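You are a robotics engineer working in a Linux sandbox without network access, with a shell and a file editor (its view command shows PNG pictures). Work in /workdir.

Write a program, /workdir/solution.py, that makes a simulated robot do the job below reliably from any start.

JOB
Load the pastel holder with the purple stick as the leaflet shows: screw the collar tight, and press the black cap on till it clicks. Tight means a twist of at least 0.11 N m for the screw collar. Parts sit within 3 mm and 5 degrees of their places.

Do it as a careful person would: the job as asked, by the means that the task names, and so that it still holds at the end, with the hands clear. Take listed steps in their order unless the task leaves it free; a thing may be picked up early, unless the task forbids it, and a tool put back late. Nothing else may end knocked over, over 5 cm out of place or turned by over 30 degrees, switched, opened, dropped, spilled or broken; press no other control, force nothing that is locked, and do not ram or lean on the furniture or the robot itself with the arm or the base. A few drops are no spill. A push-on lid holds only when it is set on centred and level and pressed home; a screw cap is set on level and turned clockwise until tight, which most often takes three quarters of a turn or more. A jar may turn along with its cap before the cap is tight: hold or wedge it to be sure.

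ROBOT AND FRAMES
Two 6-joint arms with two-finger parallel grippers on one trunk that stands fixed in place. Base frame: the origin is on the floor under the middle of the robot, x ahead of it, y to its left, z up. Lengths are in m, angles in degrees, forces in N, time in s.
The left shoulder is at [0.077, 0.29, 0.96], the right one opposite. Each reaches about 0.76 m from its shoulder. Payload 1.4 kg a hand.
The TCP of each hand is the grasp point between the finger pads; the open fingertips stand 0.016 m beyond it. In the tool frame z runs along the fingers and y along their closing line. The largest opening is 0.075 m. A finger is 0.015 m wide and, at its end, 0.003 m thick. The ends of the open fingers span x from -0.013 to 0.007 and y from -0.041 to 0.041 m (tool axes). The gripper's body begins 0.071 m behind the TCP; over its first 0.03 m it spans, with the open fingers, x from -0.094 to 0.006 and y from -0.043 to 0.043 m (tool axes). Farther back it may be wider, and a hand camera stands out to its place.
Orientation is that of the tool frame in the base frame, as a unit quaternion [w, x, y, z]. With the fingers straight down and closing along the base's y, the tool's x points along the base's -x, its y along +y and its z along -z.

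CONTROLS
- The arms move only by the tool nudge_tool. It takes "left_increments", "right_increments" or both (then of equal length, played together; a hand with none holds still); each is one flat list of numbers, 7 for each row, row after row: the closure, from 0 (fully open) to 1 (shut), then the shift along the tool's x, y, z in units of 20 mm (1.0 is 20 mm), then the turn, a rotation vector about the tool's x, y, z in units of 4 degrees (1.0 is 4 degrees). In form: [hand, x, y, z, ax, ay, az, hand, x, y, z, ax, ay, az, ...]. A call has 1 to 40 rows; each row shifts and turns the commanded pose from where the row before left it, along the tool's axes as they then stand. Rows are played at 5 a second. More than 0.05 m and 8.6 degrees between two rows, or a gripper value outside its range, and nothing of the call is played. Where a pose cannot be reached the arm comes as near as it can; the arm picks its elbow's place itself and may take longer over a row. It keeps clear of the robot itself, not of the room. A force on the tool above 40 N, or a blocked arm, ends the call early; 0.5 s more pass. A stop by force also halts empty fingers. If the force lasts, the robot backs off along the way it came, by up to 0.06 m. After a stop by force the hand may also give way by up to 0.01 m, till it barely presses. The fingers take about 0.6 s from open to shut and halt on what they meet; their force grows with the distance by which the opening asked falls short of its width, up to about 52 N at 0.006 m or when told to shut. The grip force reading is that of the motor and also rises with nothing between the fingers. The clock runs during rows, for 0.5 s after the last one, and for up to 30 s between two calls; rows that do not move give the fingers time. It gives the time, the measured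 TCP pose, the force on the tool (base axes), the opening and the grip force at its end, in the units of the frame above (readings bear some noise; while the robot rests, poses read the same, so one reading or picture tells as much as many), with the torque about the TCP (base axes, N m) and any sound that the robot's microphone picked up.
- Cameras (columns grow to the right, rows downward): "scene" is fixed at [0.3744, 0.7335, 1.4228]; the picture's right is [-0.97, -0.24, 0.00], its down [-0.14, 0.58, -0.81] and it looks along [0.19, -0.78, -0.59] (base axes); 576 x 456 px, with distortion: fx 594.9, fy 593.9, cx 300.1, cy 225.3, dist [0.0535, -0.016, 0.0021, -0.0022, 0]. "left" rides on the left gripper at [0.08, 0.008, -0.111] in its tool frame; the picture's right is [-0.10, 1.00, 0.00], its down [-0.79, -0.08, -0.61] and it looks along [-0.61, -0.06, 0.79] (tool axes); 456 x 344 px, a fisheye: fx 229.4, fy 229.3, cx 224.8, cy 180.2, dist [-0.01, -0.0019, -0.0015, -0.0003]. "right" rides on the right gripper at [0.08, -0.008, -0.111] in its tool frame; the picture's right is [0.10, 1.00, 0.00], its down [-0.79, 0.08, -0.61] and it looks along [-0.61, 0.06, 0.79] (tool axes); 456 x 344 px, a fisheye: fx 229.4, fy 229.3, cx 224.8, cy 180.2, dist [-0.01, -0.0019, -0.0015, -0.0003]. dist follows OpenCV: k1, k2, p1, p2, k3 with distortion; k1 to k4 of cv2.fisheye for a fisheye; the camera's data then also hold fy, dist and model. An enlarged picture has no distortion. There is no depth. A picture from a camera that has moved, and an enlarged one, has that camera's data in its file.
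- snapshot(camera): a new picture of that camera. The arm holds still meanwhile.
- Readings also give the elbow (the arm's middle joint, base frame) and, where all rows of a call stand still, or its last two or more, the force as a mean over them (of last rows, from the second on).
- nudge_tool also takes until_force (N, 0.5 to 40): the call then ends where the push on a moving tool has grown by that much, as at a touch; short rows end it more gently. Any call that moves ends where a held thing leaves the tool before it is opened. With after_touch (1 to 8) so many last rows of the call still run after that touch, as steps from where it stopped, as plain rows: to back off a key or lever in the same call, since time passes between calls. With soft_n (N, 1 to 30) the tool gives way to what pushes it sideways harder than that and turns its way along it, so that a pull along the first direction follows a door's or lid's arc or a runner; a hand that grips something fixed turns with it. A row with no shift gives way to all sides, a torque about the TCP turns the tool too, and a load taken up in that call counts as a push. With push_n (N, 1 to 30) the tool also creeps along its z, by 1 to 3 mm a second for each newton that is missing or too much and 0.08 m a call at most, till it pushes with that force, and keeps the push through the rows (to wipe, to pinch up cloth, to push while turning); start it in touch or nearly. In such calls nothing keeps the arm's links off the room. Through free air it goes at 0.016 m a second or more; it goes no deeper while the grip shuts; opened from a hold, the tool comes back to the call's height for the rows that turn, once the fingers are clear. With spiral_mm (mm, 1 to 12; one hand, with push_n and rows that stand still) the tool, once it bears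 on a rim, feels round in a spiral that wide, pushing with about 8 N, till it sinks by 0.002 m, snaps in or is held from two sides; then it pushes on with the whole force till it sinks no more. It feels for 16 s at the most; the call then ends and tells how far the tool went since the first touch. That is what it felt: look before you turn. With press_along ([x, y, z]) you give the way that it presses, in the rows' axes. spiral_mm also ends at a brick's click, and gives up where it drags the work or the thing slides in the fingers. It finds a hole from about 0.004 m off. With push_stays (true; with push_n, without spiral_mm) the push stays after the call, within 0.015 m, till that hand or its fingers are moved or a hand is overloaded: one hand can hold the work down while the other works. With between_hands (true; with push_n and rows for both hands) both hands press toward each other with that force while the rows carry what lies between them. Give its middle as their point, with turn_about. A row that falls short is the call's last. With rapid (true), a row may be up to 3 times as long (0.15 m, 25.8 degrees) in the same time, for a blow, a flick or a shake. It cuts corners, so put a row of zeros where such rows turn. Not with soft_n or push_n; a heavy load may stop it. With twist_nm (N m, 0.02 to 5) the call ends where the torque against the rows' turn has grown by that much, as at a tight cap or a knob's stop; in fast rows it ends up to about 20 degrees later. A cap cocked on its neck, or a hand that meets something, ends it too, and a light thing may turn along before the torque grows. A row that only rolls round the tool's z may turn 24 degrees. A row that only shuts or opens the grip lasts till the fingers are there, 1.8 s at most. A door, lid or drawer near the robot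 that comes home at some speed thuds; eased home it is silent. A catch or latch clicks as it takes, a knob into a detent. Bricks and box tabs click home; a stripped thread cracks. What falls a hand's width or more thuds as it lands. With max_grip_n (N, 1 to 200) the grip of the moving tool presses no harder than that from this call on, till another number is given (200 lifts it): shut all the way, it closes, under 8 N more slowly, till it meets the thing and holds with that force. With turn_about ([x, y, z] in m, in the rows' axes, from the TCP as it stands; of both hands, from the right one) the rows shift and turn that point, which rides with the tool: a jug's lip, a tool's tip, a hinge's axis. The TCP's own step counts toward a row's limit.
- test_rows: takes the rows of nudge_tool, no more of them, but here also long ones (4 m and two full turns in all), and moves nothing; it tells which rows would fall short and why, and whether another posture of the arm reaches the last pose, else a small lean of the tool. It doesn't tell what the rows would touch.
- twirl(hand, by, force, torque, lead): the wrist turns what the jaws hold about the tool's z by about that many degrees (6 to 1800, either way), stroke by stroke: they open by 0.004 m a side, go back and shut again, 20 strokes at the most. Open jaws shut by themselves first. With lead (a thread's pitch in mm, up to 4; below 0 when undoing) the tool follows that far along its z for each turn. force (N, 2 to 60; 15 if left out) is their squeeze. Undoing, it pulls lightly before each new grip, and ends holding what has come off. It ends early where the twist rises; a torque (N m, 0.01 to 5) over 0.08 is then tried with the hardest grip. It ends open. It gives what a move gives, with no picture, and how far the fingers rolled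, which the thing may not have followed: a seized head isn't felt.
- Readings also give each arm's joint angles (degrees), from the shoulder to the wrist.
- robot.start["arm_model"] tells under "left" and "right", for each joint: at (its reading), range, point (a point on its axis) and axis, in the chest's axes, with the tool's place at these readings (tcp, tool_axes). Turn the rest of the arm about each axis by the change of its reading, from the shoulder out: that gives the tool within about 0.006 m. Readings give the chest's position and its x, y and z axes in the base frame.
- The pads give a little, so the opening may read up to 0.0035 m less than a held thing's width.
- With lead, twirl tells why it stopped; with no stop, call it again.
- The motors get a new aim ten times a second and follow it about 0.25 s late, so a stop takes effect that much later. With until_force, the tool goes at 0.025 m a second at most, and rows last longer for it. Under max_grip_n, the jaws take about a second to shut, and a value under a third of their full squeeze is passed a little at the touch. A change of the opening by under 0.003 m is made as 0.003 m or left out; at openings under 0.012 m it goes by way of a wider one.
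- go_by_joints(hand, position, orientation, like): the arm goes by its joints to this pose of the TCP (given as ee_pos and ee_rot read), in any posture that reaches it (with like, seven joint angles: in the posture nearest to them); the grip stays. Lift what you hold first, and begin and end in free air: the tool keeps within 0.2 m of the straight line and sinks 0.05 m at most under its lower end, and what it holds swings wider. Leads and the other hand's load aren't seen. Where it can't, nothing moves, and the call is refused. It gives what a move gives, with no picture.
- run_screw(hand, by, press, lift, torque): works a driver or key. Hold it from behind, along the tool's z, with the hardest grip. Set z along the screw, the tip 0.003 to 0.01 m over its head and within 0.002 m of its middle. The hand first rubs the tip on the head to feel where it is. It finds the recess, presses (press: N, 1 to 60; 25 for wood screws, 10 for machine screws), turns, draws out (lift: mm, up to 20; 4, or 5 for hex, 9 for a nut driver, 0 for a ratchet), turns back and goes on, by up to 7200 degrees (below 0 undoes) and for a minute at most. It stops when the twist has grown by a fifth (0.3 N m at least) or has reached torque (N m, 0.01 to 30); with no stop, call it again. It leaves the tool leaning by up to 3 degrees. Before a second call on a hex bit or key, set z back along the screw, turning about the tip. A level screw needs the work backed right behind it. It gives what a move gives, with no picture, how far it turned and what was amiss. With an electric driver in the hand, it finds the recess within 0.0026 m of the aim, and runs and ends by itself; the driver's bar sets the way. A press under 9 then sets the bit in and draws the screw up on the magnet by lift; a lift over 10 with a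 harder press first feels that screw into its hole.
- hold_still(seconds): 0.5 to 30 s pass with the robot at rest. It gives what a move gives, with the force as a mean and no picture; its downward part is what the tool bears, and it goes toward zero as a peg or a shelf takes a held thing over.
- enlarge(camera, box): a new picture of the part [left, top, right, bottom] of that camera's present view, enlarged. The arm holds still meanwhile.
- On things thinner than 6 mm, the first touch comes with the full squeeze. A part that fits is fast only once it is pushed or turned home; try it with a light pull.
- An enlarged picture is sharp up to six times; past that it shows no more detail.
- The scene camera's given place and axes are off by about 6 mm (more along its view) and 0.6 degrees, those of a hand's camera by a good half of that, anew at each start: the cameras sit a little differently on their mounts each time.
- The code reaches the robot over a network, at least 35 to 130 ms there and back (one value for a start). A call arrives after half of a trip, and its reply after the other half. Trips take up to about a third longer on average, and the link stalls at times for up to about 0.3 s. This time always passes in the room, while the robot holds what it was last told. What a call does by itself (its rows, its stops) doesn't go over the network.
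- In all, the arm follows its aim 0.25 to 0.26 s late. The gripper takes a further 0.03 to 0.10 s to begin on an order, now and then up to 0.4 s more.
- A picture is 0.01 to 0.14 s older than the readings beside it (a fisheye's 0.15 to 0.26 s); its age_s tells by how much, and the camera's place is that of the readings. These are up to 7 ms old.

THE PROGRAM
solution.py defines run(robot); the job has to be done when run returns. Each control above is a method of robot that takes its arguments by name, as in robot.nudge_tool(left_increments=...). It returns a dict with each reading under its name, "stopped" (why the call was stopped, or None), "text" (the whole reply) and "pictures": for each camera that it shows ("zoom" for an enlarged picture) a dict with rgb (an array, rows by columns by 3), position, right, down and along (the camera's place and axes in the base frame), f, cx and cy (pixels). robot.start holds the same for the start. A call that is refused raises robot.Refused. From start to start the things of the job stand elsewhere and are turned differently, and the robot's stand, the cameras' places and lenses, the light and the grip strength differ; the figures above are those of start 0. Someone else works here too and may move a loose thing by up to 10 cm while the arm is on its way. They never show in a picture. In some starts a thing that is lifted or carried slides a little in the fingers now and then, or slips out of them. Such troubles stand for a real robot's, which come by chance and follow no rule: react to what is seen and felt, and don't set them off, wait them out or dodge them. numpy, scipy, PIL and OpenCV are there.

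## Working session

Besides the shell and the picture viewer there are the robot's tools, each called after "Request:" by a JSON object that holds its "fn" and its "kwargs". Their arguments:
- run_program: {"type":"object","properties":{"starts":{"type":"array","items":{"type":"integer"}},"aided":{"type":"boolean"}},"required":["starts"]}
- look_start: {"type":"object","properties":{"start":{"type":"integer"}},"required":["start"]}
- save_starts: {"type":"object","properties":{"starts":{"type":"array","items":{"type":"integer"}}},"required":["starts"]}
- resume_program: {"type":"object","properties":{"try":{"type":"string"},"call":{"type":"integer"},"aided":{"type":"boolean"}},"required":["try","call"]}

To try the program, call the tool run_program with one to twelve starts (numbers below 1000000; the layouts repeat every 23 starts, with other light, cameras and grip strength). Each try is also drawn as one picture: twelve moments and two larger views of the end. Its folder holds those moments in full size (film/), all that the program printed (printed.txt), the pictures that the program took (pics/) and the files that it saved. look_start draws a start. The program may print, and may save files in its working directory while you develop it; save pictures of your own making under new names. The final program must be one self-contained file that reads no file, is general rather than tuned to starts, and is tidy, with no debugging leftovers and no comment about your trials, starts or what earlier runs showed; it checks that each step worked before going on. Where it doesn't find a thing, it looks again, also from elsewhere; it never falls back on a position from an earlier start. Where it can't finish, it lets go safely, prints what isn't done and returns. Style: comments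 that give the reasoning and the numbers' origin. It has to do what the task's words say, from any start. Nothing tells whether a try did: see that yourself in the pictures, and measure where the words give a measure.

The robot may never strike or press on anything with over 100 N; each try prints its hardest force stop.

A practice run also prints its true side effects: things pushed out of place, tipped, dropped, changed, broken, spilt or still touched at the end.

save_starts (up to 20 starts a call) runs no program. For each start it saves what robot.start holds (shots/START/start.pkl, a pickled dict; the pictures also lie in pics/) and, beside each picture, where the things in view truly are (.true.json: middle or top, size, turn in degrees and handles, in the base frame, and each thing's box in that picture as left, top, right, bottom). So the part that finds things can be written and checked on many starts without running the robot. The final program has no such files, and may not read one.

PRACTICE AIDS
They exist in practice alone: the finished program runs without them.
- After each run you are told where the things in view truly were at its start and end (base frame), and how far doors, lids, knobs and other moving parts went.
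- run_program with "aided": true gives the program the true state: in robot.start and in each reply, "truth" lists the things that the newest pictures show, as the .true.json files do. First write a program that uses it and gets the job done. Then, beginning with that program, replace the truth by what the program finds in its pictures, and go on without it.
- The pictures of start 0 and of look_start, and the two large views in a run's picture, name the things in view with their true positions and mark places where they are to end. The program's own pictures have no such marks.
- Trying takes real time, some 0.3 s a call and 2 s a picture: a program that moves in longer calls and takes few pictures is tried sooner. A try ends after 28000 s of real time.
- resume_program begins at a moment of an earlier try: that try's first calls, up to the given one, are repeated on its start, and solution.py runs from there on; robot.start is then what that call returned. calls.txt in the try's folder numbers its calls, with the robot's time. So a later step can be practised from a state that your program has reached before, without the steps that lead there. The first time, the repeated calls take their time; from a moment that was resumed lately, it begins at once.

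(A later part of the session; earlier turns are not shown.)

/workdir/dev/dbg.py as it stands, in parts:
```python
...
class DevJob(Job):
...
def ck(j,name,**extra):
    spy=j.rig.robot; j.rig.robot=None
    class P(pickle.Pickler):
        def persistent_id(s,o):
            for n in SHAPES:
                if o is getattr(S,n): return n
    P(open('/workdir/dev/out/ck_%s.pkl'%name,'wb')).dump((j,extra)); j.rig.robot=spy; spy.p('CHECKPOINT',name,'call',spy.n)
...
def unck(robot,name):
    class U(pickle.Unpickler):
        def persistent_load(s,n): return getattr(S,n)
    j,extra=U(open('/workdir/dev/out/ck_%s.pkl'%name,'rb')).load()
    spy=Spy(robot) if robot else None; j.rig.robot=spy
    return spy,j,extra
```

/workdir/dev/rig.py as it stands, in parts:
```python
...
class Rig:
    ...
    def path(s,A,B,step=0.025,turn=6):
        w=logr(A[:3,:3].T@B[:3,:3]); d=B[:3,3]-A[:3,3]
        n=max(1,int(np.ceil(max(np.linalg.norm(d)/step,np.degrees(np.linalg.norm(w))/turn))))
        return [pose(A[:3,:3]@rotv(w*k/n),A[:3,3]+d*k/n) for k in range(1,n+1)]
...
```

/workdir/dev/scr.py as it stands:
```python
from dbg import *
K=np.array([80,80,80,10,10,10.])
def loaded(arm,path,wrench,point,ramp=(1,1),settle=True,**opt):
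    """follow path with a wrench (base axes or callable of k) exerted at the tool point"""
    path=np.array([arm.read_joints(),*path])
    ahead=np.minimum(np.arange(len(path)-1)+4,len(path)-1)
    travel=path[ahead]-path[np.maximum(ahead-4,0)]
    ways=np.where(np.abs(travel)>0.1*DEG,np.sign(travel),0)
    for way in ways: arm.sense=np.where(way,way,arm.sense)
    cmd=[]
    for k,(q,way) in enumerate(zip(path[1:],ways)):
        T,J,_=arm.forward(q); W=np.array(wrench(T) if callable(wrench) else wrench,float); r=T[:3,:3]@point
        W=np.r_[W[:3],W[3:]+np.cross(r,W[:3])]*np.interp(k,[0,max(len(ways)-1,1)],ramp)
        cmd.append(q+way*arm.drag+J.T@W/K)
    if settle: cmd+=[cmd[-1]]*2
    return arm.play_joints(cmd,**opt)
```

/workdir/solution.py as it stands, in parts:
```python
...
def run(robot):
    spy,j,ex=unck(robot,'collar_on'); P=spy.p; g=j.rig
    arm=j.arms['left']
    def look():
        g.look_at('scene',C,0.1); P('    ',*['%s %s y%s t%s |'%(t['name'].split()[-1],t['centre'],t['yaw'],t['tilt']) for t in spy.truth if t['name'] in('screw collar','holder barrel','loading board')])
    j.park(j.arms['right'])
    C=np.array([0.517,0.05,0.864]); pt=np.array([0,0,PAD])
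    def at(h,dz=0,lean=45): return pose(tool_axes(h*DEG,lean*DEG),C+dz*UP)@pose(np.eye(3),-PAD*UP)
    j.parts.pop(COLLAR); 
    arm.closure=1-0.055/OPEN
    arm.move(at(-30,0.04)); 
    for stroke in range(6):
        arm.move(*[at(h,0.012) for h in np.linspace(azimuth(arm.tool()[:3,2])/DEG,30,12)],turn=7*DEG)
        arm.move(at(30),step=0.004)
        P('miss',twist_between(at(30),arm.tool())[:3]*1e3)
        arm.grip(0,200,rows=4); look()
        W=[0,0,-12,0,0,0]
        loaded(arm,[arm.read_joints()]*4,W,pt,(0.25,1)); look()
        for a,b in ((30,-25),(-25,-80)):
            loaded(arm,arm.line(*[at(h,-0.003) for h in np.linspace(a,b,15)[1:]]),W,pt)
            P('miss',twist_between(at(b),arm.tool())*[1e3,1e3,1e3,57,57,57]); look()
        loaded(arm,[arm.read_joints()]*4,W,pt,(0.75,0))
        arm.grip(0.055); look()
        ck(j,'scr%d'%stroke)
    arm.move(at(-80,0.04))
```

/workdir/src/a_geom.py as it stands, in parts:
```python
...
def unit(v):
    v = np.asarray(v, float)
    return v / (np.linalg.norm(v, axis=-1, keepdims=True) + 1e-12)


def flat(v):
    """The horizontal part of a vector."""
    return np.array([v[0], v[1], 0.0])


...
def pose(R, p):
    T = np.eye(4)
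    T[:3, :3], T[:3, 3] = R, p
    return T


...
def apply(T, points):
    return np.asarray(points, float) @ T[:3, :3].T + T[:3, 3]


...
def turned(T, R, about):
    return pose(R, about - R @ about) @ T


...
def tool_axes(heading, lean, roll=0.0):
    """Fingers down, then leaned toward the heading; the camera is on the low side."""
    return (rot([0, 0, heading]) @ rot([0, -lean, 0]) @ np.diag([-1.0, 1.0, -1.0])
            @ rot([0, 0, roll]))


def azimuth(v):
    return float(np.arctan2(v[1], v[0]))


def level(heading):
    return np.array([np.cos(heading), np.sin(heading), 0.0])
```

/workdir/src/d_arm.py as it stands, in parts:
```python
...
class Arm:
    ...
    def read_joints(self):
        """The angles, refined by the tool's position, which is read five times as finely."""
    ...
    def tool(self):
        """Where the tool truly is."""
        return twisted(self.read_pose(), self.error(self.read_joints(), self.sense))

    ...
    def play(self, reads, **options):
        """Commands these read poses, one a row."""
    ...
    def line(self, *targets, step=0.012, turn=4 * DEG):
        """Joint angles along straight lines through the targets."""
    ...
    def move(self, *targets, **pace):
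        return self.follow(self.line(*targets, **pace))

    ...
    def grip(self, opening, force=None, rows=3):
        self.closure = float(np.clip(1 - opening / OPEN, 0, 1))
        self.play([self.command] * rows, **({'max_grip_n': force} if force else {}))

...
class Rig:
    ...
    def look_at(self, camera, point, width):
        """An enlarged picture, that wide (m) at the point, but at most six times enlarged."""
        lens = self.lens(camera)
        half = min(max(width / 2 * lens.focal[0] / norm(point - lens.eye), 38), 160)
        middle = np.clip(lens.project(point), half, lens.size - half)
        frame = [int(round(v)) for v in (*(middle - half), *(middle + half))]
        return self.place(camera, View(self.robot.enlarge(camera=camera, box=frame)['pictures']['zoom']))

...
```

```bash
cd /workdir && cat $(ls -d runs/* | tail -1)/log.txt
```

```text
#1 t233 r [ 346.1 -332.   964. ] F [-0.5  0.5  0.8] M [0.02, -0.01, 0.0] op 75/0  
#2 t236 l [513.3  53.8 907.4] F [ 1.9 -0.9 -0.6] M [0.02, 0.04, 0.01] op 55/0  
#3 t240 l [512.7  48.7 881.7] F [-2.5  2.8 -0.8] M [0.0, 0.02, -0.03] op 55/0  
#4 t242 l [512.1  49.6 867. ] F [ 0.2  0.5 -0.7] M [0.0, 0.03, 0.01] op 55/0  
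miss [-1.9  0.6 -0. ]
#5 t243 l [512.3  49.6 867. ] F [-0.6  0.6  0.2] M [-0.06, 0.02, 0.03] op 32/54  
     collar [0.517, 0.052, 0.865] y137.0 t1 | barrel [0.517, 0.051, 0.801] y-85.0 t1 | board [0.487, 0.05, 0.76] y-90.0 t0 |
#7 t245 l [510.4  49.5 863.9] F [ 1.2 -1.2 11.1] M [0.1, -0.05, -0.01] op 32/54  
     collar [0.516, 0.052, 0.865] y137.0 t1 | barrel [0.517, 0.051, 0.801] y-85.0 t1 | board [0.487, 0.05, 0.76] y-90.0 t0 |
#9 t249 l [510.3  56.6 865.7] F [ 1.4 -1.8 10.8] M [0.06, -0.06, 0.05] op 32/54  
miss [-4.4  3.4 -5.   0.9  0.4  0.3]
     collar [0.517, 0.052, 0.865] y82.0 t1 | barrel [0.517, 0.051, 0.801] y-89.0 t1 | board [0.487, 0.05, 0.76] y-90.0 t0 |
#11 t253 l [516.   61.3 868.6] F [-3.5  0.6 12.3] M [0.03, -0.09, 0.1] op 32/54  
miss [-0.4  3.1 -4.2  0.8  0.1  0.2]
     collar [0.518, 0.051, 0.865] y26.0 t1 | barrel [0.517, 0.05, 0.8] y-91.0 t1 | board [0.487, 0.05, 0.76] y-90.0 t0 |
#13 t255 l [516.6  58.9 872.7] F [-1.   0.3  2.1] M [0.04, -0.01, 0.04] op 32/54  
#14 t256 l [516.9  59.3 872.8] F [-0.3  0.1  0.2] M [-0.01, -0.01, 0.02] op 55/0  
     collar [0.517, 0.05, 0.865] y27.0 t0 | barrel [0.517, 0.05, 0.8] y-91.0 t0 | board [0.487, 0.05, 0.76] y-90.0 t0 |
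CHECKPOINT scr0 call 15
#16 t262 l [514.6  48.2 881.3] F [-1.2  0.8 -0.8] M [-0.01, 0.04, -0.01] op 55/0  
#17 t264 l [512.8  49.6 870.1] F [-0.9  0.4  1.5] M [0.0, 0.05, 0.0] op 55/0  
miss [-1.2  0.6  3. ]
#18 t266 l [513.3  50.1 870.1] F [-1.   0.5  0.4] M [0.0, 0.04, 0.01] op 33/54  
     collar [0.516, 0.051, 0.865] y27.0 t1 | barrel [0.517, 0.051, 0.801] y-91.0 t1 | board [0.487, 0.05, 0.76] y-90.0 t0 |
#20 t268 l [511.7  49.5 867. ] F [ 1.4 -1.2 10.8] M [0.08, 0.0, 0.04] op 33/54  
     collar [0.516, 0.051, 0.865] y27.0 t1 | barrel [0.517, 0.051, 0.8] y-91.0 t1 | board [0.487, 0.05, 0.76] y-90.0 t0 |
#22 t272 l [510.9  55.6 868.9] F [ 0.9 -1.7 12.3] M [0.1, 0.1, 0.05] op 33/54  
miss [-3.8  2.4 -1.9  0.7  0.   0. ]
     collar [0.516, 0.051, 0.864] y-28.0 t1 | barrel [0.516, 0.051, 0.8] y-93.0 t1 | board [0.487, 0.05, 0.76] y-90.0 t0 |
#24 t276 l [515.9  59.3 871.5] F [-3.4  0.5 13.3] M [0.04, -0.05, 0.09] op 33/54  
miss [-0.5  1.1 -1.4  0.2  0.2  0.3]
     collar [0.518, 0.05, 0.864] y-84.0 t0 | barrel [0.518, 0.05, 0.8] y-96.0 t0 | board [0.487, 0.05, 0.76] y-90.0 t0 |
#26 t278 l [516.9  56.9 875.7] F [-0.9  0.6  2.6] M [0.08, 0.01, 0.02] op 33/54  
#27 t279 l [517.1  57.3 875.7] F [-0.  -0.3  0.3] M [0.01, -0.02, -0.02] op 55/0  
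     collar [0.517, 0.05, 0.864] y-84.0 t0 | barrel [0.517, 0.05, 0.8] y-96.0 t0 | board [0.487, 0.05, 0.76] y-90.0 t0 |
CHECKPOINT scr1 call 28
#29 t285 l [512.7  49.5 880.3] F [-2.4  2.3 -1.4] M [-0.02, 0.04, -0.04] op 55/0  
#30 t287 l [512.3  49.7 868.3] F [0.1 0.3 0.2] M [-0.03, 0.07, 0.0] op 55/0  
miss [-1.7  0.7  1.2]
#31 t288 l [512.6  49.7 868.3] F [-0.3  0.7 -0. ] M [-0.01, 0.04, -0.03] op 33/54  
     collar [0.516, 0.052, 0.864] y-84.0 t1 | barrel [0.517, 0.051, 0.801] y-96.0 t1 | board [0.487, 0.05, 0.76] y-90.0 t0 |
#33 t290 l [510.7  49.4 865.1] F [ 1.2 -1.3 10.6] M [0.09, -0.03, -0.01] op 33/54  
     collar [0.516, 0.052, 0.864] y-83.0 t1 | barrel [0.517, 0.051, 0.801] y-96.0 t1 | board [0.487, 0.05, 0.76] y-90.0 t0 |
#35 t294 l [510.6  56.1 867.1] F [ 1.2 -1.6 11.8] M [0.07, 0.05, 0.07] op 33/54  
miss [-4.1  2.9 -3.7  0.5  0.3  0.3]
     collar [0.516, 0.051, 0.864] y-138.0 t1 | barrel [0.517, 0.051, 0.8] y-98.0 t1 | board [0.487, 0.05, 0.76] y-90.0 t0 |
#37 t298 l [516.2  60.8 869.7] F [-3.2  0.6 13.1] M [0.07, -0.1, 0.09] op 33/53  
miss [-0.2  2.6 -3.1  0.6  0.6  0.4]
     collar [0.518, 0.051, 0.864] y167.0 t1 | barrel [0.518, 0.051, 0.8] y-100.0 t1 | board [0.487, 0.05, 0.76] y-90.0 t0 |
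#39 t300 l [517.   58.7 873.9] F [-1.7  0.4  2. ] M [0.06, -0.02, 0.01] op 33/54  
#40 t302 l [517.1  58.9 873.9] F [-0.3 -0.1  0.4] M [-0.02, 0.03, 0.01] op 55/0  
     collar [0.517, 0.05, 0.864] y167.0 t0 | barrel [0.517, 0.05, 0.8] y-101.0 t0 | board [0.487, 0.05, 0.76] y-90.0 t0 |
CHECKPOINT scr2 call 41
#42 t307 l [513.8  48.9 881.2] F [-0.5  0.  -0.3] M [-0.01, 0.04, -0.01] op 55/0  
#43 t309 l [512.2  49.8 867.9] F [-2.1  1.3 -0.5] M [-0.04, 0.04, -0.04] op 55/0  
miss [-1.8  0.8  0.8]
#44 t311 l [512.4  49.9 868. ] F [-1.1  1.   0.2] M [0.0, 0.03, 0.01] op 32/54  
     collar [0.516, 0.052, 0.864] y167.0 t1 | barrel [0.517, 0.051, 0.801] y-101.0 t1 | board [0.487, 0.05, 0.76] y-90.0 t0 |
#46 t313 l [511.   49.7 865. ] F [ 1.2 -1.3 11.3] M [0.06, -0.01, -0.03] op 32/54  
     collar [0.516, 0.052, 0.864] y167.0 t1 | barrel [0.517, 0.051, 0.801] y-101.0 t1 | board [0.487, 0.05, 0.76] y-90.0 t0 |
#48 t317 l [510.9  56.2 867. ] F [ 1.2 -1.8 11. ] M [0.05, -0.04, 0.08] op 32/54  
miss [-3.8  3.  -3.7  0.7  0.3  0. ]
     collar [0.517, 0.052, 0.864] y112.0 t1 | barrel [0.517, 0.051, 0.8] y-103.0 t1 | board [0.487, 0.05, 0.76] y-90.0 t0 |
#50 t321 l [516.8  60.4 869.7] F [-3.5  0.4 13. ] M [0.05, -0.08, 0.05] op 32/54  
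miss [ 0.4  2.2 -3.1  0.7  0.2  0.1]
     collar [0.518, 0.051, 0.863] y57.0 t1 | barrel [0.518, 0.051, 0.801] y-106.0 t1 | board [0.487, 0.05, 0.76] y-90.0 t0 |
#52 t323 l [517.4  58.6 874.1] F [-1.4  0.5  1.8] M [-0.02, -0.02, 0.02] op 32/53  
#53 t324 l [517.5  58.9 874.1] F [-0.5 -0.2  0.1] M [0.02, -0.03, 0.03] op 55/0  
     collar [0.517, 0.05, 0.863] y57.0 t0 | barrel [0.517, 0.05, 0.8] y-106.0 t0 | board [0.487, 0.05, 0.76] y-90.0 t0 |
CHECKPOINT scr3 call 54
#55 t330 l [514.2  48.7 881.4] F [-1.5  1.7  0. ] M [-0.02, 0.01, -0.01] op 55/0  
#56 t332 l [512.5  49.9 868.2] F [-2.1  1.  -1.2] M [-0.02, 0.07, -0.04] op 55/0  
miss [-1.5  0.9  1.1]
#57 t334 l [512.8  49.9 868.4] F [-0.5  0.3  0.1] M [0.04, 0.03, -0.04] op 33/54  
     collar [0.516, 0.052, 0.863] y56.0 t1 | barrel [0.517, 0.051, 0.801] y-106.0 t1 | board [0.487, 0.05, 0.76] y-90.0 t0 |
#59 t335 l [511.3  50.1 865.1] F [ 2.1 -1.5 11.3] M [0.05, 0.02, -0.02] op 33/54  
     collar [0.516, 0.052, 0.863] y56.0 t1 | barrel [0.517, 0.051, 0.801] y-106.0 t1 | board [0.487, 0.05, 0.76] y-90.0 t0 |
#61 t339 l [510.6  56.2 866.9] F [ 0.7 -1.4 11.3] M [0.06, -0.02, 0.09] op 33/54  
miss [-4.1  3.  -3.9  0.6  0.3 -0.2]
     collar [0.516, 0.051, 0.863] y2.0 t1 | barrel [0.516, 0.051, 0.801] y-108.0 t1 | board [0.487, 0.05, 0.76] y-90.0 t0 |
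#63 t343 l [516.2  60.6 869.6] F [-3.2  0.2 12.5] M [0.05, -0.05, 0.05] op 33/54  
miss [-0.2  2.4 -3.2  0.4  0.4  0.3]
     collar [0.518, 0.051, 0.863] y-54.0 t1 | barrel [0.517, 0.051, 0.8] y-110.0 t1 | board [0.487, 0.05, 0.76] y-90.0 t0 |
#65 t345 l [516.9  58.3 873.8] F [0.3 0.1 2.6] M [0.09, 0.03, -0.02] op 33/54  
#66 t346 l [516.9  58.5 873.8] F [ 1.5 -0.5  0.5] M [0.02, -0.01, -0.04] op 55/0  
     collar [0.517, 0.05, 0.863] y-54.0 t0 | barrel [0.517, 0.05, 0.8] y-111.0 t0 | board [0.487, 0.05, 0.76] y-90.0 t0 |
CHECKPOINT scr4 call 67
#68 t352 l [513.3  50.  879.9] F [-2.   1.9 -1. ] M [0.01, -0.01, -0.03] op 55/0  
#69 t354 l [513.   50.3 868.1] F [0.4 0.4 0.7] M [-0.03, 0.02, 0.01] op 55/0  
miss [-1.   1.3  1.1]
#70 t356 l [513.2  50.3 868.1] F [-0.3  0.5  0.3] M [0.02, 0.04, 0.0] op 33/54  
     collar [0.516, 0.052, 0.863] y-54.0 t1 | barrel [0.517, 0.051, 0.801] y-111.0 t1 | board [0.487, 0.05, 0.76] y-90.0 t0 |
#72 t358 l [511.9  50.3 864.6] F [ 1.1 -1.5 10.6] M [0.1, -0.02, -0.01] op 33/54  
     collar [0.516, 0.051, 0.863] y-54.0 t1 | barrel [0.517, 0.051, 0.801] y-111.0 t1 | board [0.487, 0.05, 0.76] y-90.0 t0 |
#74 t362 l [511.4  55.6 866.4] F [ 1.3 -1.8 10.7] M [0.01, 0.01, 0.1] op 33/54  
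miss [-3.3  2.4 -4.4  0.6  0.3 -0. ]
     collar [0.516, 0.051, 0.863] y-108.0 t1 | barrel [0.516, 0.051, 0.8] y-113.0 t1 | board [0.487, 0.05, 0.76] y-90.0 t0 |
#76 t366 l [516.1  60.2 869.3] F [-3.3  0.3 12.8] M [0.08, -0.04, 0.04] op 33/54  
miss [-0.3  2.  -3.5  0.3  0.2  0.1]
     collar [0.518, 0.051, 0.862] y-164.0 t1 | barrel [0.517, 0.051, 0.8] y-115.0 t1 | board [0.487, 0.05, 0.76] y-90.0 t0 |
#78 t368 l [516.4  58.2 873.3] F [-1.4  0.4  1.8] M [0.05, 0.01, 0.0] op 33/54  
#79 t369 l [516.5  58.5 873.3] F [-0.4 -0.3  0.1] M [-0.02, 0.03, 0.0] op 55/0  
     collar [0.517, 0.05, 0.862] y-164.0 t0 | barrel [0.517, 0.05, 0.8] y-115.0 t0 | board [0.487, 0.05, 0.76] y-90.0 t0 |
CHECKPOINT scr5 call 80
#81 t371 l [515.3  58.8 910.4] F [-2.4  0.1 -0.6] M [-0.03, -0.03, 0.03] op 55/0  
```

```bash
cd /workdir && tail -3 runs/014_start3/calls.txt && sed -i "s/unck(robot,'collar_on')/unck(robot,'scr5')/; s/j.park(j.arms\['right'\])//; s/j.parts.pop(COLLAR); //; s/arm.move(at(-30,0.04)); //; s/range(6)/range(6,13)/" solution.py && cat solution.py | head -20
```

```text
220 368.9 s nudge_tool
221 369.0 s enlarge
222 371.0 s nudge_tool
import sys; sys.path.insert(0,'/workdir/dev')
from scr import *
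def run(robot):
    spy,j,ex=unck(robot,'scr5'); P=spy.p; g=j.rig
    arm=j.arms['left']
    def look():
        g.look_at('scene',C,0.1); P('    ',*['%s %s y%s t%s |'%(t['name'].split()[-1],t['centre'],t['yaw'],t['tilt']) for t in spy.truth if t['name'] in('screw collar','holder barrel','loading board')])
    
    C=np.array([0.517,0.05,0.864]); pt=np.array([0,0,PAD])
    def at(h,dz=0,lean=45): return pose(tool_axes(h*DEG,lean*DEG),C+dz*UP)@pose(np.eye(3),-PAD*UP)
    
    arm.closure=1-0.055/OPEN
    
    for stroke in range(6,13):
        arm.move(*[at(h,0.012) for h in np.linspace(azimuth(arm.tool()[:3,2])/DEG,30,12)],turn=7*DEG)
        arm.move(at(30),step=0.004)
        P('miss',twist_between(at(30),arm.tool())[:3]*1e3)
        arm.grip(0,200,rows=4); look()
        W=[0,0,-12,0,0,0]
        loaded(arm,[arm.read_joints()]*4,W,pt,(0.25,1)); look()
```

Request:
{"fn": "resume_program", "kwargs": {"try": "014_start3", "call": 221, "aided": true}}

```text
start 3: the program ran to its end; ended at 529 s after 92 calls; force stops 0; side effects: none; picture: runs/015_start3/film.png
truly, at the start (base frame, m): collet middle [0.475, -0.028, 0.762], turned -131.0 degrees; purple pastel stick middle [0.391, 0.175, 0.775], turned 81.0 degrees; screw collar middle [0.483, -0.09, 0.763], turned 124.0 degrees; holder cap middle [0.567, -0.114, 0.762], turned -97.0 degrees; orange pastel stick middle [0.487, 0.125, 0.775], turned -90.0 degrees; holder barrel middle [0.517, 0.05, 0.8], turned -90.0 degrees; loading board middle [0.487, 0.05, 0.76], turned -90.0 degrees; teal pastel stick middle [0.487, 0.225, 0.775], turned -90.0 degrees
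truly, at the end (base frame, m): purple pastel stick middle [0.517, 0.051, 0.867], turned 69.0 degrees; screw collar middle [0.517, 0.051, 0.861], turned 146.0 degrees; holder cap middle [0.57, -0.114, 0.762], turned -8.0 degrees; holder barrel middle [0.517, 0.051, 0.8], turned -88.0 degrees; orange pastel stick middle [0.487, 0.125, 0.775], turned -90.0 degrees; loading board middle [0.487, 0.05, 0.76], turned -90.0 degrees; teal pastel stick middle [0.487, 0.225, 0.775], turned -90.0 degrees; holder leaflet middle [0.772, 0.026, 0.873], turned -98.0 degrees; orange duster middle [0.649, -0.489, 0.755], its own corners [[0.668, -0.463, 0.741], [0.679, -0.547, 0.741], [0.608, -0.441, 0.741], [0.593, -0.378, 0.741]], 35% lying open; red duster middle [0.469, -0.653, 0.754], its own corners [[0.552, -0.592, 0.741], [0.548, -0.706, 0.741], [0.478, -0.767, 0.741], [0.348, -0.623, 0.741]], 42% lying open
```

```bash
cd /workdir && cat $(ls -d runs/* | tail -1)/log.txt | grep -v "op 55"
```

```text
miss [-0.8  2.3 -0.9]
#3 t378 l [513.3  50.9 866.2] F [-1.9  2.  -0.2] M [0.0, 0.0, 0.0] op 32/54  
     collar [0.516, 0.052, 0.863] y-164.0 t1 | barrel [0.517, 0.051, 0.801] y-115.0 t1 | board [0.487, 0.05, 0.76] y-90.0 t0 |
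#5 t380 l [511.8  51.5 863. ] F [ 1.3 -0.5 10.3] M [0.08, 0.0, -0.01] op 32/54  
     collar [0.516, 0.052, 0.863] y-164.0 t1 | barrel [0.516, 0.051, 0.801] y-115.0 t1 | board [0.487, 0.05, 0.76] y-90.0 t0 |
#7 t384 l [511.6  56.7 865.3] F [ 1.3 -1.4 10.5] M [0.04, -0.08, 0.05] op 32/54  
miss [-3.1  3.5 -5.5  0.5  0.2 -0.2]
     collar [0.516, 0.052, 0.862] y141.0 t1 | barrel [0.516, 0.051, 0.801] y-118.0 t1 | board [0.487, 0.05, 0.76] y-90.0 t0 |
#9 t388 l [516.4  59.9 867.8] F [-3.2  0.2 11.8] M [0.01, -0.05, 0.06] op 32/54  
miss [-0.   1.7 -5.   0.5  0.   0.1]
     collar [0.518, 0.051, 0.862] y86.0 t1 | barrel [0.517, 0.051, 0.801] y-121.0 t1 | board [0.487, 0.05, 0.76] y-90.0 t0 |
#11 t390 l [517.3  57.9 871.9] F [-1.1 -0.   1.9] M [0.03, -0.01, 0.0] op 32/54  
     collar [0.517, 0.05, 0.862] y86.0 t0 | barrel [0.517, 0.05, 0.8] y-121.0 t0 | board [0.487, 0.05, 0.76] y-90.0 t0 |
CHECKPOINT scr6 call 13
miss [-0.4  1.5  0.8]
#16 t401 l [513.9  50.8 868. ] F [-1.1  1.  -0.2] M [-0.01, -0.04, -0.02] op 33/54  
     collar [0.516, 0.051, 0.862] y86.0 t1 | barrel [0.516, 0.051, 0.801] y-121.0 t1 | board [0.487, 0.05, 0.76] y-90.0 t0 |
#18 t403 l [512.4  50.8 864.7] F [ 1.1 -1.6 12.3] M [0.05, 0.05, 0.02] op 33/54  
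     collar [0.516, 0.051, 0.862] y86.0 t1 | barrel [0.516, 0.051, 0.8] y-121.0 t1 | board [0.487, 0.05, 0.76] y-90.0 t0 |
#20 t407 l [512.1  55.5 866.7] F [ 1.5 -1.6 10.9] M [0.06, -0.04, 0.08] op 33/54  
miss [-2.6  2.3 -4.1  0.5 -0.   0.2]
     collar [0.516, 0.051, 0.862] y31.0 t1 | barrel [0.516, 0.051, 0.8] y-123.0 t1 | board [0.487, 0.05, 0.76] y-90.0 t0 |
#22 t411 l [516.1  59.4 869.2] F [-3.2  0.2 13.1] M [0.06, -0.05, 0.06] op 33/54  
miss [-0.3  1.2 -3.7  0.   0.3  0.2]
     collar [0.518, 0.051, 0.862] y-25.0 t1 | barrel [0.517, 0.051, 0.8] y-126.0 t1 | board [0.487, 0.05, 0.76] y-90.0 t0 |
#24 t413 l [516.9  57.7 873.5] F [-1.7  0.2  2. ] M [0.05, -0.04, 0.0] op 33/54  
     collar [0.517, 0.05, 0.862] y-25.0 t0 | barrel [0.517, 0.05, 0.8] y-126.0 t0 | board [0.487, 0.05, 0.76] y-90.0 t0 |
CHECKPOINT scr7 call 26
miss [0.2 1.4 2.7]
#29 t424 l [514.4  50.4 869.9] F [-1.2  1.1  0.2] M [-0.02, 0.03, -0.05] op 33/54  
     collar [0.517, 0.051, 0.862] y-25.0 t0 | barrel [0.517, 0.051, 0.801] y-126.0 t0 | board [0.487, 0.05, 0.76] y-90.0 t0 |
#31 t426 l [512.7  50.7 866.6] F [ 1.2 -0.9 10.2] M [0.04, -0.02, 0.0] op 33/54  
     collar [0.517, 0.051, 0.861] y-25.0 t0 | barrel [0.517, 0.051, 0.8] y-126.0 t0 | board [0.487, 0.05, 0.76] y-90.0 t0 |
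#33 t429 l [512.2  55.2 869. ] F [ 0.8 -1.3 11.9] M [0.05, 0.07, 0.04] op 33/54  
miss [-2.5  1.9 -1.8  0.4  0.2  0. ]
     collar [0.516, 0.051, 0.861] y-79.0 t0 | barrel [0.517, 0.051, 0.8] y-128.0 t0 | board [0.487, 0.05, 0.76] y-90.0 t0 |
#35 t433 l [516.5  58.3 871.7] F [-3.3  0.5 13. ] M [0.01, -0.02, 0.06] op 33/54  
miss [ 0.1  0.  -1.2 -0.2  0.4  0.3]
     collar [0.518, 0.05, 0.861] y-134.0 t1 | barrel [0.518, 0.05, 0.8] y-131.0 t1 | board [0.487, 0.05, 0.76] y-90.0 t0 |
#37 t435 l [517.5  56.5 875.8] F [-1.3  0.5  1.9] M [0.01, 0.03, 0.02] op 33/53  
     collar [0.517, 0.051, 0.861] y-134.0 t0 | barrel [0.517, 0.051, 0.8] y-131.0 t0 | board [0.487, 0.05, 0.76] y-90.0 t0 |
CHECKPOINT scr8 call 39
miss [0.2 0.5 1.1]
#42 t446 l [514.2  49.4 868.3] F [ 0.7 -0.5  0.3] M [0.02, 0.06, -0.05] op 32/54  
     collar [0.517, 0.051, 0.861] y-134.0 t0 | barrel [0.517, 0.051, 0.801] y-131.0 t0 | board [0.487, 0.05, 0.76] y-90.0 t0 |
#44 t448 l [512.7  49.8 865. ] F [ 0.7 -0.2 10. ] M [0.05, -0.04, -0.04] op 32/54  
     collar [0.517, 0.051, 0.861] y-134.0 t0 | barrel [0.517, 0.051, 0.8] y-131.0 t0 | board [0.487, 0.05, 0.76] y-90.0 t0 |
#46 t452 l [512.2  55.6 866.9] F [ 0.9 -1.7 11.8] M [0.02, 0.07, 0.09] op 32/54  
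miss [-2.5  2.3 -3.9  0.4  0.1  0. ]
     collar [0.516, 0.051, 0.861] y171.0 t1 | barrel [0.517, 0.051, 0.8] y-134.0 t1 | board [0.487, 0.05, 0.76] y-90.0 t0 |
#48 t456 l [517.   59.5 869.8] F [-3.9  0.5 12.9] M [0.05, -0.05, 0.03] op 32/54  
miss [ 0.6  1.2 -3.1  0.3  0.6  0.2]
     collar [0.518, 0.051, 0.861] y116.0 t1 | barrel [0.518, 0.051, 0.8] y-136.0 t1 | board [0.487, 0.05, 0.76] y-90.0 t0 |
#50 t458 l [517.3  57.4 873.9] F [-2.   0.2  1.5] M [0.0, -0.03, 0.03] op 32/54  
     collar [0.517, 0.05, 0.861] y116.0 t0 | barrel [0.517, 0.05, 0.8] y-136.0 t0 | board [0.487, 0.05, 0.76] y-90.0 t0 |
CHECKPOINT scr9 call 52
miss [-0.6  0.1  0.3]
#55 t468 l [513.5  49.2 867.5] F [-2.2  2.1 -0.1] M [0.0, 0.01, -0.01] op 33/54  
     collar [0.517, 0.051, 0.861] y116.0 t0 | barrel [0.517, 0.051, 0.801] y-136.0 t0 | board [0.487, 0.05, 0.76] y-90.0 t0 |
#57 t470 l [511.9  49.2 864.2] F [ 1.2 -0.8 11.1] M [0.06, -0.03, 0.03] op 33/53  
     collar [0.517, 0.051, 0.861] y116.0 t0 | barrel [0.517, 0.051, 0.8] y-136.0 t0 | board [0.487, 0.05, 0.76] y-90.0 t0 |
#59 t474 l [511.2  55.7 866.7] F [ 0.8 -1.4 11.1] M [0.01, 0.04, 0.12] op 33/55  
miss [-3.5  2.5 -4.1  0.2  0.4  0.3]
     collar [0.516, 0.051, 0.861] y61.0 t1 | barrel [0.517, 0.05, 0.8] y-174.0 t1 | board [0.487, 0.05, 0.76] y-90.0 t0 |
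#61 t478 l [516.2  60.1 869.5] F [-2.9  0.3 12.6] M [0.01, -0.03, 0.07] op 33/54  
miss [-0.2  1.9 -3.3  0.4  0.4  0.4]
     collar [0.518, 0.051, 0.861] y6.0 t1 | barrel [0.517, 0.051, 0.8] y131.0 t1 | board [0.487, 0.05, 0.76] y-90.0 t0 |
#63 t480 l [516.6  58.3 873.5] F [-2.   0.4  1.5] M [0.02, -0.01, 0.03] op 33/54  
     collar [0.517, 0.051, 0.861] y6.0 t0 | barrel [0.517, 0.051, 0.8] y131.0 t0 | board [0.487, 0.05, 0.76] y-90.0 t0 |
CHECKPOINT scr10 call 65
miss [0.4 1.2 0.8]
#68 t491 l [514.7  50.3 867.9] F [-0.8  0.9  0. ] M [0.01, -0.02, 0.01] op 33/54  
     collar [0.517, 0.051, 0.861] y6.0 t0 | barrel [0.517, 0.051, 0.801] y130.0 t0 | board [0.487, 0.05, 0.76] y-90.0 t0 |
#70 t493 l [513.7  51.  864.7] F [ 1.1 -0.9 10.8] M [0.05, -0.06, 0.03] op 33/54  
     collar [0.517, 0.051, 0.861] y6.0 t0 | barrel [0.517, 0.051, 0.8] y130.0 t0 | board [0.487, 0.05, 0.76] y-90.0 t0 |
#72 t497 l [512.7  55.1 866.8] F [ 1.  -1.6 10.7] M [-0.02, -0.07, 0.13] op 33/54  
miss [-2.   1.8 -4.1 -0.1 -0.   0.1]
     collar [0.517, 0.051, 0.861] y-49.0 t1 | barrel [0.517, 0.05, 0.801] y76.0 t1 | board [0.487, 0.05, 0.76] y-90.0 t0 |
#74 t501 l [516.1  58.1 869.8] F [-3.  -0.1 12.4] M [-0.05, -0.03, 0.07] op 33/53  
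miss [-0.3 -0.2 -3.1 -0.1  0.3  0.3]
     collar [0.518, 0.05, 0.861] y-104.0 t1 | barrel [0.518, 0.05, 0.8] y23.0 t1 | board [0.487, 0.05, 0.76] y-90.0 t0 |
#76 t503 l [516.8  55.8 874.2] F [-0.8  0.5  2.5] M [0.03, -0.01, -0.05] op 33/54  
     collar [0.517, 0.051, 0.861] y-104.0 t0 | barrel [0.517, 0.051, 0.8] y22.0 t0 | board [0.487, 0.05, 0.76] y-90.0 t0 |
CHECKPOINT scr11 call 78
miss [0.1 1.1 0.9]
#81 t514 l [514.6  49.9 868. ] F [ 0.9 -0.9  0.2] M [-0.04, -0.01, -0.01] op 32/54  
     collar [0.517, 0.051, 0.861] y-104.0 t1 | barrel [0.518, 0.051, 0.801] y22.0 t1 | board [0.487, 0.05, 0.76] y-90.0 t0 |
#83 t516 l [513.4  50.5 864.9] F [ 1.6 -2.1 12.1] M [0.09, 0.07, -0.02] op 32/54  
     collar [0.517, 0.051, 0.861] y-104.0 t1 | barrel [0.518, 0.051, 0.8] y22.0 t1 | board [0.487, 0.05, 0.76] y-90.0 t0 |
#85 t520 l [511.8  56.1 867. ] F [ 0.6 -1.8 12. ] M [0.08, 0.07, 0.11] op 32/54  
miss [-2.9  2.8 -3.8  0.2  0.3  0.3]
     collar [0.516, 0.051, 0.861] y-159.0 t1 | barrel [0.516, 0.05, 0.801] y-32.0 t1 | board [0.487, 0.05, 0.76] y-90.0 t0 |
#87 t524 l [516.4  59.8 870. ] F [-4.   0.1 12.9] M [0.11, -0.09, 0.12] op 32/54  
miss [-0.   1.6 -2.8  0.6  0.5  0.2]
     collar [0.518, 0.051, 0.861] y146.0 t1 | barrel [0.517, 0.051, 0.8] y-88.0 t1 | board [0.487, 0.05, 0.76] y-90.0 t0 |
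#89 t525 l [516.8  57.9 874.1] F [-1.9  0.1  1.6] M [0.02, 0.02, 0.03] op 32/54  
     collar [0.517, 0.051, 0.861] y146.0 t0 | barrel [0.517, 0.051, 0.8] y-88.0 t0 | board [0.487, 0.05, 0.76] y-90.0 t0 |
CHECKPOINT scr12 call 91
```

```bash
cd /workdir && cat > solution.py <<'E'
import sys; sys.path.insert(0,'/workdir/dev')
from scr import *
def run(robot):
    spy,j,ex=unck(robot,'scr12'); P=spy.p; g=j.rig
    arm=j.arms['left']
    def look():
        g.look_at('scene',C,0.1); tr={t['name']:t for t in spy.truth}
        P('    rel',(tr['screw collar']['yaw']-tr['holder barrel']['yaw'])%360,*['%s %s y%s t%s |'%(t['name'].split()[-1],t['centre'],t['yaw'],t['tilt']) for t in spy.truth if t['name'] in('screw collar','holder barrel','loading board')])
    C=np.array([0.517,0.05,0.861]); pt=np.array([0,0,PAD])
    def at(h,dz=0,lean=45): return pose(tool_axes(h*DEG,lean*DEG),C+dz*UP)@pose(np.eye(3),-PAD*UP)
    arm.closure=1-0.055/OPEN
    for down,side,hd in ((20,0,0),(20,4,-20),(20,7,-20),(20,7,70),(20,7,160)):
        P('=====',down,side,hd)
        arm.move(*[at(h,0.012) for h in np.linspace(azimuth(arm.tool()[:3,2])/DEG,5,12)],turn=7*DEG)
        arm.move(at(5),step=0.004)
        arm.grip(0,200,rows=4); look()
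        W=np.r_[0,0,-down,0,0,0.]
        loaded(arm,[arm.read_joints()]*4,W,pt,(0.25,1))
        for f in (0.5,1,1) if side else ():
            W[:3]=-down*UP+f*side*level(hd*DEG)
            loaded(arm,[arm.read_joints()]*3,W,pt)
        look()
        T=arm.tool(); c=apply(T,pt); ax=unit(UP*0.1+flat(c-C))
        for a,b in ((0,-20),(-20,-40)):
            loaded(arm,arm.line(*[turned(T,rot(ax*h*DEG),c) for h in np.linspace(a,b,9)[1:]]),W,pt)
            arm.play([arm.command]*5); look()
        loaded(arm,[arm.read_joints()]*4,W,pt,(0.75,0))
        arm.grip(0.055); look()
    ck(j,'wedge')
    arm.move(at(-35,0.04))
E

```

```text
(no output)
```

Request:
{"fn": "resume_program", "kwargs": {"try": "015_start3", "call": 312, "aided": true}}

```text
start 3: the program ran to its end; ended at 699 s after 89 calls; force stops 0; side effects: ph barrel tipped; picture: runs/016_start3/film.png
truly, at the start (base frame, m): collet middle [0.475, -0.028, 0.762], turned -131.0 degrees; purple pastel stick middle [0.391, 0.175, 0.775], turned 81.0 degrees; screw collar middle [0.483, -0.09, 0.763], turned 124.0 degrees; holder cap middle [0.567, -0.114, 0.762], turned -97.0 degrees; orange pastel stick middle [0.487, 0.125, 0.775], turned -90.0 degrees; holder barrel middle [0.517, 0.05, 0.8], turned -90.0 degrees; loading board middle [0.487, 0.05, 0.76], turned -90.0 degrees; teal pastel stick middle [0.487, 0.225, 0.775], turned -90.0 degrees
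truly, at the end (base frame, m): purple pastel stick middle [0.564, 0.172, 0.766], turned 67.0 degrees; screw collar middle [0.569, 0.167, 0.766], turned -158.0 degrees; holder cap middle [0.57, -0.114, 0.762], turned -8.0 degrees; orange pastel stick middle [0.487, 0.125, 0.775], turned -90.0 degrees; loading board middle [0.487, 0.05, 0.76], turned -90.0 degrees; holder barrel middle [0.613, 0.127, 0.758], turned -123.0 degrees; holder leaflet middle [0.772, 0.026, 0.873], turned -98.0 degrees; teal pastel stick middle [0.487, 0.225, 0.775], turned -90.0 degrees; orange duster middle [0.649, -0.489, 0.755], its own corners [[0.668, -0.463, 0.741], [0.679, -0.547, 0.741], [0.608, -0.441, 0.741], [0.593, -0.378, 0.741]], 35% lying open; red duster middle [0.469, -0.653, 0.754], its own corners [[0.552, -0.592, 0.741], [0.548, -0.706, 0.741], [0.478, -0.767, 0.741], [0.348, -0.623, 0.741]], 42% lying open
```

```bash
cd /workdir && cat $(ls -d runs/* | tail -1)/log.txt | grep -v "op 55"
```

```text
===== 20 0 0
#3 t536 l [513.7  51.4 866.3] F [ 0.3 -0.2  0.2] M [0.04, 0.06, 0.0] op 32/54  
    rel 234.0 collar [0.517, 0.052, 0.861] y146.0 t1 | barrel [0.517, 0.051, 0.801] y-88.0 t1 | board [0.487, 0.05, 0.76] y-90.0 t0 |
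#5 t539 l [514.1  52.5 865.4] F [ 1.4 -0.7 17.7] M [0.08, 0.18, 0.02] op 32/54 stopped in row 6 (left hand): the arm was blocked; the commanded pose is now the measured one {'stops so far': 1, 'stopped in row 6 (left hand)': 'the arm was blocked; the commanded pose is now the measured one'}
    rel 233.0 collar [0.517, 0.052, 0.861] y145.0 t1 | barrel [0.517, 0.051, 0.801] y-88.0 t1 | board [0.487, 0.05, 0.76] y-90.0 t0 |
#7 t541 l [513.4  55.2 866.6] F [ 1.6 -2.6  3.9] M [0.02, 0.12, 0.06] op 32/54  {'stops so far': 1}
#8 t543 l [513.4  55.2 866.6] F [ 1.6 -2.2  3.2] M [-0.03, 0.08, 0.05] op 32/54  {'stops so far': 1}
    rel 233.0 collar [0.516, 0.052, 0.861] y126.0 t2 | barrel [0.516, 0.051, 0.801] y-107.0 t2 | board [0.487, 0.05, 0.76] y-90.0 t0 |
#10 t546 l [513.5  56.3 867.3] F [ 0.3 -1.5  2.7] M [-0.04, 0.06, 0.02] op 32/54  {'stops so far': 1}
#11 t547 l [513.5  56.3 867.3] F [ 0.3 -1.4  3. ] M [-0.03, 0.06, 0.08] op 32/54  {'stops so far': 1}
    rel 234.0 collar [0.516, 0.052, 0.861] y108.0 t1 | barrel [0.517, 0.05, 0.801] y-126.0 t1 | board [0.487, 0.05, 0.76] y-90.0 t0 |
#13 t549 l [549.5  39.1 970.4] F [ 1.4 -0.7 -1.3] M [-0.02, 0.06, 0.01] op 32/53  {'stops so far': 1}
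    rel 213.0 collar [0.564, 0.162, 0.767] y86.0 t82 | board [0.487, 0.05, 0.76] y-90.0 t0 | barrel [0.609, 0.123, 0.759] y-127.0 t82 |
===== 20 4 -20
#18 t566 l [557.2  29.5 990. ] F [ 0.4 -0.3  0.4] M [-0.05, -0.01, -0.01] op 0/37  {'stops so far': 1}
    rel 325.0 collar [0.569, 0.167, 0.766] y-158.0 t83 | board [0.487, 0.05, 0.76] y-90.0 t0 | barrel [0.613, 0.127, 0.758] y-123.0 t83 |
#20 t569 l [526.2  54.6 944. ] F [-0.7  0.1  0.4] M [0.0, -0.06, 0.03] op 0/38  {'stops so far': 1}
#21 t570 l [507.6  67.1 913. ] F [ 0.6 -0.3  0.6] M [-0.01, 0.0, 0.0] op 0/37  {'stops so far': 1}
#22 t572 l [505.5  68.4 904.5] F [ 0.1 -0.7  1.3] M [0.02, 0.03, 0.02] op 0/37  {'stops so far': 1}
#23 t574 l [505.4  68.9 897.2] F [ 0.1 -0.6  1.4] M [0.07, 0.0, 0.02] op 0/37  {'stops so far': 1}
    rel 325.0 collar [0.569, 0.167, 0.766] y-158.0 t83 | board [0.487, 0.05, 0.76] y-90.0 t0 | barrel [0.613, 0.127, 0.758] y-123.0 t83 |
#25 t576 l [492.7  81.6 856.5] F [ 2.2 -1.9 -0.6] M [0.02, 0.07, 0.05] op 0/37  {'stops so far': 1}
#26 t578 l [492.7  81.7 856.5] F [ 1.7 -1.7 -1. ] M [0.05, 0.07, 0.01] op 0/37  {'stops so far': 1}
    rel 325.0 collar [0.569, 0.167, 0.766] y-158.0 t83 | board [0.487, 0.05, 0.76] y-90.0 t0 | barrel [0.613, 0.127, 0.758] y-123.0 t83 |
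#28 t581 l [493.2  81.9 852.2] F [ 0.8 -0.5  0.8] M [0.04, 0.04, 0.05] op 0/37  {'stops so far': 1}
#29 t583 l [493.1  82.  852.1] F [ 0.9 -1.   0.9] M [0.03, 0.07, 0.0] op 0/37  {'stops so far': 1}
    rel 325.0 collar [0.569, 0.167, 0.766] y-158.0 t83 | board [0.487, 0.05, 0.76] y-90.0 t0 | barrel [0.613, 0.127, 0.758] y-123.0 t83 |
#31 t585 l [540.1  62.9 947.5] F [-0.1  0.1 -1.2] M [-0.01, 0.05, -0.01] op 0/38  {'stops so far': 1}
    rel 325.0 collar [0.569, 0.167, 0.766] y-158.0 t83 | board [0.487, 0.05, 0.76] y-90.0 t0 | barrel [0.613, 0.127, 0.758] y-123.0 t83 |
===== 20 7 -20
#36 t602 l [558.   30.2 990.7] F [ 0.2 -0.2  0.1] M [-0.02, -0.03, -0.03] op 0/33  {'stops so far': 1}
    rel 325.0 collar [0.569, 0.167, 0.766] y-158.0 t83 | board [0.487, 0.05, 0.76] y-90.0 t0 | barrel [0.613, 0.127, 0.758] y-123.0 t83 |
#38 t604 l [526.5  56.2 943.8] F [-1.1  0.6  0.3] M [0.03, -0.04, -0.03] op 0/33  {'stops so far': 1}
#39 t606 l [511.6  66.2 917. ] F [ 0.8 -0.9  0.3] M [0.0, 0.02, 0.0] op 0/33  {'stops so far': 1}
#40 t607 l [517.   61.3 917.9] F [ 0.5 -1.   0.9] M [-0.03, 0.04, 0.06] op 0/33  {'stops so far': 1}
#41 t609 l [519.3  59.1 917.3] F [ 0.2 -0.7  1.7] M [-0.01, 0.04, 0.03] op 0/32  {'stops so far': 1}
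    rel 325.0 collar [0.569, 0.167, 0.766] y-158.0 t83 | board [0.487, 0.05, 0.76] y-90.0 t0 | barrel [0.613, 0.127, 0.758] y-123.0 t83 |
#43 t612 l [510.3  73.5 880. ] F [ 2.6 -1.9 -1.2] M [0.0, 0.04, -0.01] op 0/33  {'stops so far': 1}
#44 t613 l [510.2  73.5 880. ] F [ 2.5 -2.  -0.8] M [0.05, 0.01, 0.04] op 0/32  {'stops so far': 1}
    rel 325.0 collar [0.569, 0.167, 0.766] y-158.0 t83 | board [0.487, 0.05, 0.76] y-90.0 t0 | barrel [0.613, 0.127, 0.758] y-123.0 t83 |
#46 t616 l [517.1  75.5 886.2] F [-3.2  0.9  0.7] M [0.0, 0.05, 0.06] op 0/33  {'stops so far': 1}
#47 t618 l [517.3  75.3 886.4] F [-3.2  0.5  0.7] M [0.01, 0.04, 0.01] op 0/32  {'stops so far': 1}
    rel 325.0 collar [0.569, 0.167, 0.766] y-158.0 t83 | board [0.487, 0.05, 0.76] y-90.0 t0 | barrel [0.613, 0.127, 0.758] y-123.0 t83 |
#49 t620 l [554.7  63.1 993.8] F [ 1.9 -0.6 -0.4] M [0.01, 0.04, 0.02] op 0/33  {'stops so far': 1}
    rel 325.0 collar [0.569, 0.167, 0.766] y-158.0 t83 | barrel [0.613, 0.127, 0.758] y-123.0 t83 | board [0.487, 0.05, 0.76] y-90.0 t0 |
===== 20 7 70
#55 t638 l [557.3  30.  990.1] F [ 0.2 -0.1  0.2] M [0.04, 0.0, -0.03] op 0/42  {'stops so far': 1}
    rel 325.0 collar [0.569, 0.167, 0.766] y-158.0 t83 | board [0.487, 0.05, 0.76] y-90.0 t0 | barrel [0.613, 0.127, 0.758] y-123.0 t83 |
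#57 t641 l [524.2  56.1 944.5] F [-1.3  0.7  0.3] M [-0.04, -0.05, 0.01] op 0/42  {'stops so far': 1}
#58 t643 l [503.1  86.4 908.4] F [ 0.5 -0.7  0.4] M [-0.07, 0.0, 0.02] op 0/41  {'stops so far': 1}
#59 t644 l [493.7 122.5 888.8] F [ 1.2 -0.9  0.6] M [-0.09, 0.02, -0.05] op 0/41  {'stops so far': 1}
#60 t646 l [489.  145.5 876.7] F [ 0.3 -0.5  0.6] M [0.0, 0.04, -0.04] op 0/41  {'stops so far': 1}
    rel 325.0 collar [0.569, 0.167, 0.766] y-158.0 t83 | board [0.487, 0.05, 0.76] y-90.0 t0 | barrel [0.613, 0.127, 0.758] y-123.0 t83 |
#62 t649 l [481.2 173.2 840.2] F [ 0.1 -0.6  1.9] M [0.03, 0.04, 0.02] op 0/42  {'stops so far': 1}
#63 t650 l [481.  173.4 840. ] F [-0.  -0.6  1.7] M [0.01, 0.05, 0.02] op 0/41  {'stops so far': 1}
    rel 325.0 collar [0.569, 0.167, 0.766] y-158.0 t83 | board [0.487, 0.05, 0.76] y-90.0 t0 | barrel [0.613, 0.127, 0.758] y-123.0 t83 |
#65 t654 l [488.3 179.  799.2] F [ 0.4 -0.9  1.8] M [0.03, 0.04, 0.02] op 0/41  {'stops so far': 1}
#66 t655 l [488.3 179.1 799.1] F [ 0.2 -0.9  1.6] M [-0.01, 0.06, 0.05] op 0/42  {'stops so far': 1}
    rel 325.0 collar [0.569, 0.167, 0.766] y-158.0 t83 | board [0.487, 0.05, 0.76] y-90.0 t0 | barrel [0.613, 0.127, 0.758] y-123.0 t83 |
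#68 t658 l [554.4 152.6 878.2] F [ 0.2  0.7 -2. ] M [0.04, 0.07, 0.03] op 0/41  {'stops so far': 1}
    rel 325.0 collar [0.569, 0.167, 0.766] y-158.0 t83 | barrel [0.613, 0.127, 0.758] y-123.0 t83 | board [0.487, 0.05, 0.76] y-90.0 t0 |
===== 20 7 160
#73 t675 l [556.9  31.2 989.5] F [ 0.5 -0.7  0.1] M [0.04, 0.02, -0.01] op 0/42  {'stops so far': 1}
    rel 325.0 collar [0.569, 0.167, 0.766] y-158.0 t83 | board [0.487, 0.05, 0.76] y-90.0 t0 | barrel [0.613, 0.127, 0.758] y-123.0 t83 |
#75 t678 l [523.9  58.3 943. ] F [-1.3  0.6 -0.1] M [0.0, -0.02, 0.02] op 0/42  {'stops so far': 1}
#76 t679 l [489.1  81.2 898.6] F [ 0.5 -0.4  0.2] M [-0.01, -0.02, 0.02] op 0/42  {'stops so far': 1}
#77 t681 l [453.7 102.4 864.7] F [-0.1 -0.   1. ] M [-0.01, -0.02, 0.03] op 0/41  {'stops so far': 1}
#78 t683 l [430.1 112.8 841.8] F [-0.2  0.2  1.2] M [0.07, -0.06, 0.02] op 0/41  {'stops so far': 1}
    rel 325.0 collar [0.569, 0.167, 0.766] y-158.0 t83 | board [0.487, 0.05, 0.76] y-90.0 t0 | barrel [0.613, 0.127, 0.758] y-123.0 t83 |
#80 t685 l [416.7 120.6 811.7] F [-0.1  0.3  1.6] M [-0.02, 0.07, -0.01] op 0/42  {'stops so far': 1}
#81 t687 l [416.6 120.5 811.7] F [0.2 0.1 1.3] M [-0.03, 0.04, 0.02] op 0/41  {'stops so far': 1}
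    rel 325.0 collar [0.569, 0.167, 0.766] y-158.0 t83 | board [0.487, 0.05, 0.76] y-90.0 t0 | barrel [0.613, 0.127, 0.758] y-123.0 t83 |
#83 t690 l [429.1 127.9 786.6] F [ 0.5 -0.1  1.5] M [-0.03, 0.05, -0.02] op 0/42  {'stops so far': 1}
#84 t692 l [429.1 127.9 786.6] F [0.5 0.1 1.6] M [0.0, 0.04, -0.05] op 0/41  {'stops so far': 1}
    rel 325.0 collar [0.569, 0.167, 0.766] y-158.0 t83 | board [0.487, 0.05, 0.76] y-90.0 t0 | barrel [0.613, 0.127, 0.758] y-123.0 t83 |
#86 t693 l [503.2  92.  857.4] F [ 0.2  0.3 -1.3] M [-0.01, 0.01, -0.05] op 0/41  {'stops so far': 1}
    rel 325.0 collar [0.569, 0.167, 0.766] y-158.0 t83 | board [0.487, 0.05, 0.76] y-90.0 t0 | barrel [0.613, 0.127, 0.758] y-123.0 t83 |
CHECKPOINT wedge call 88
```

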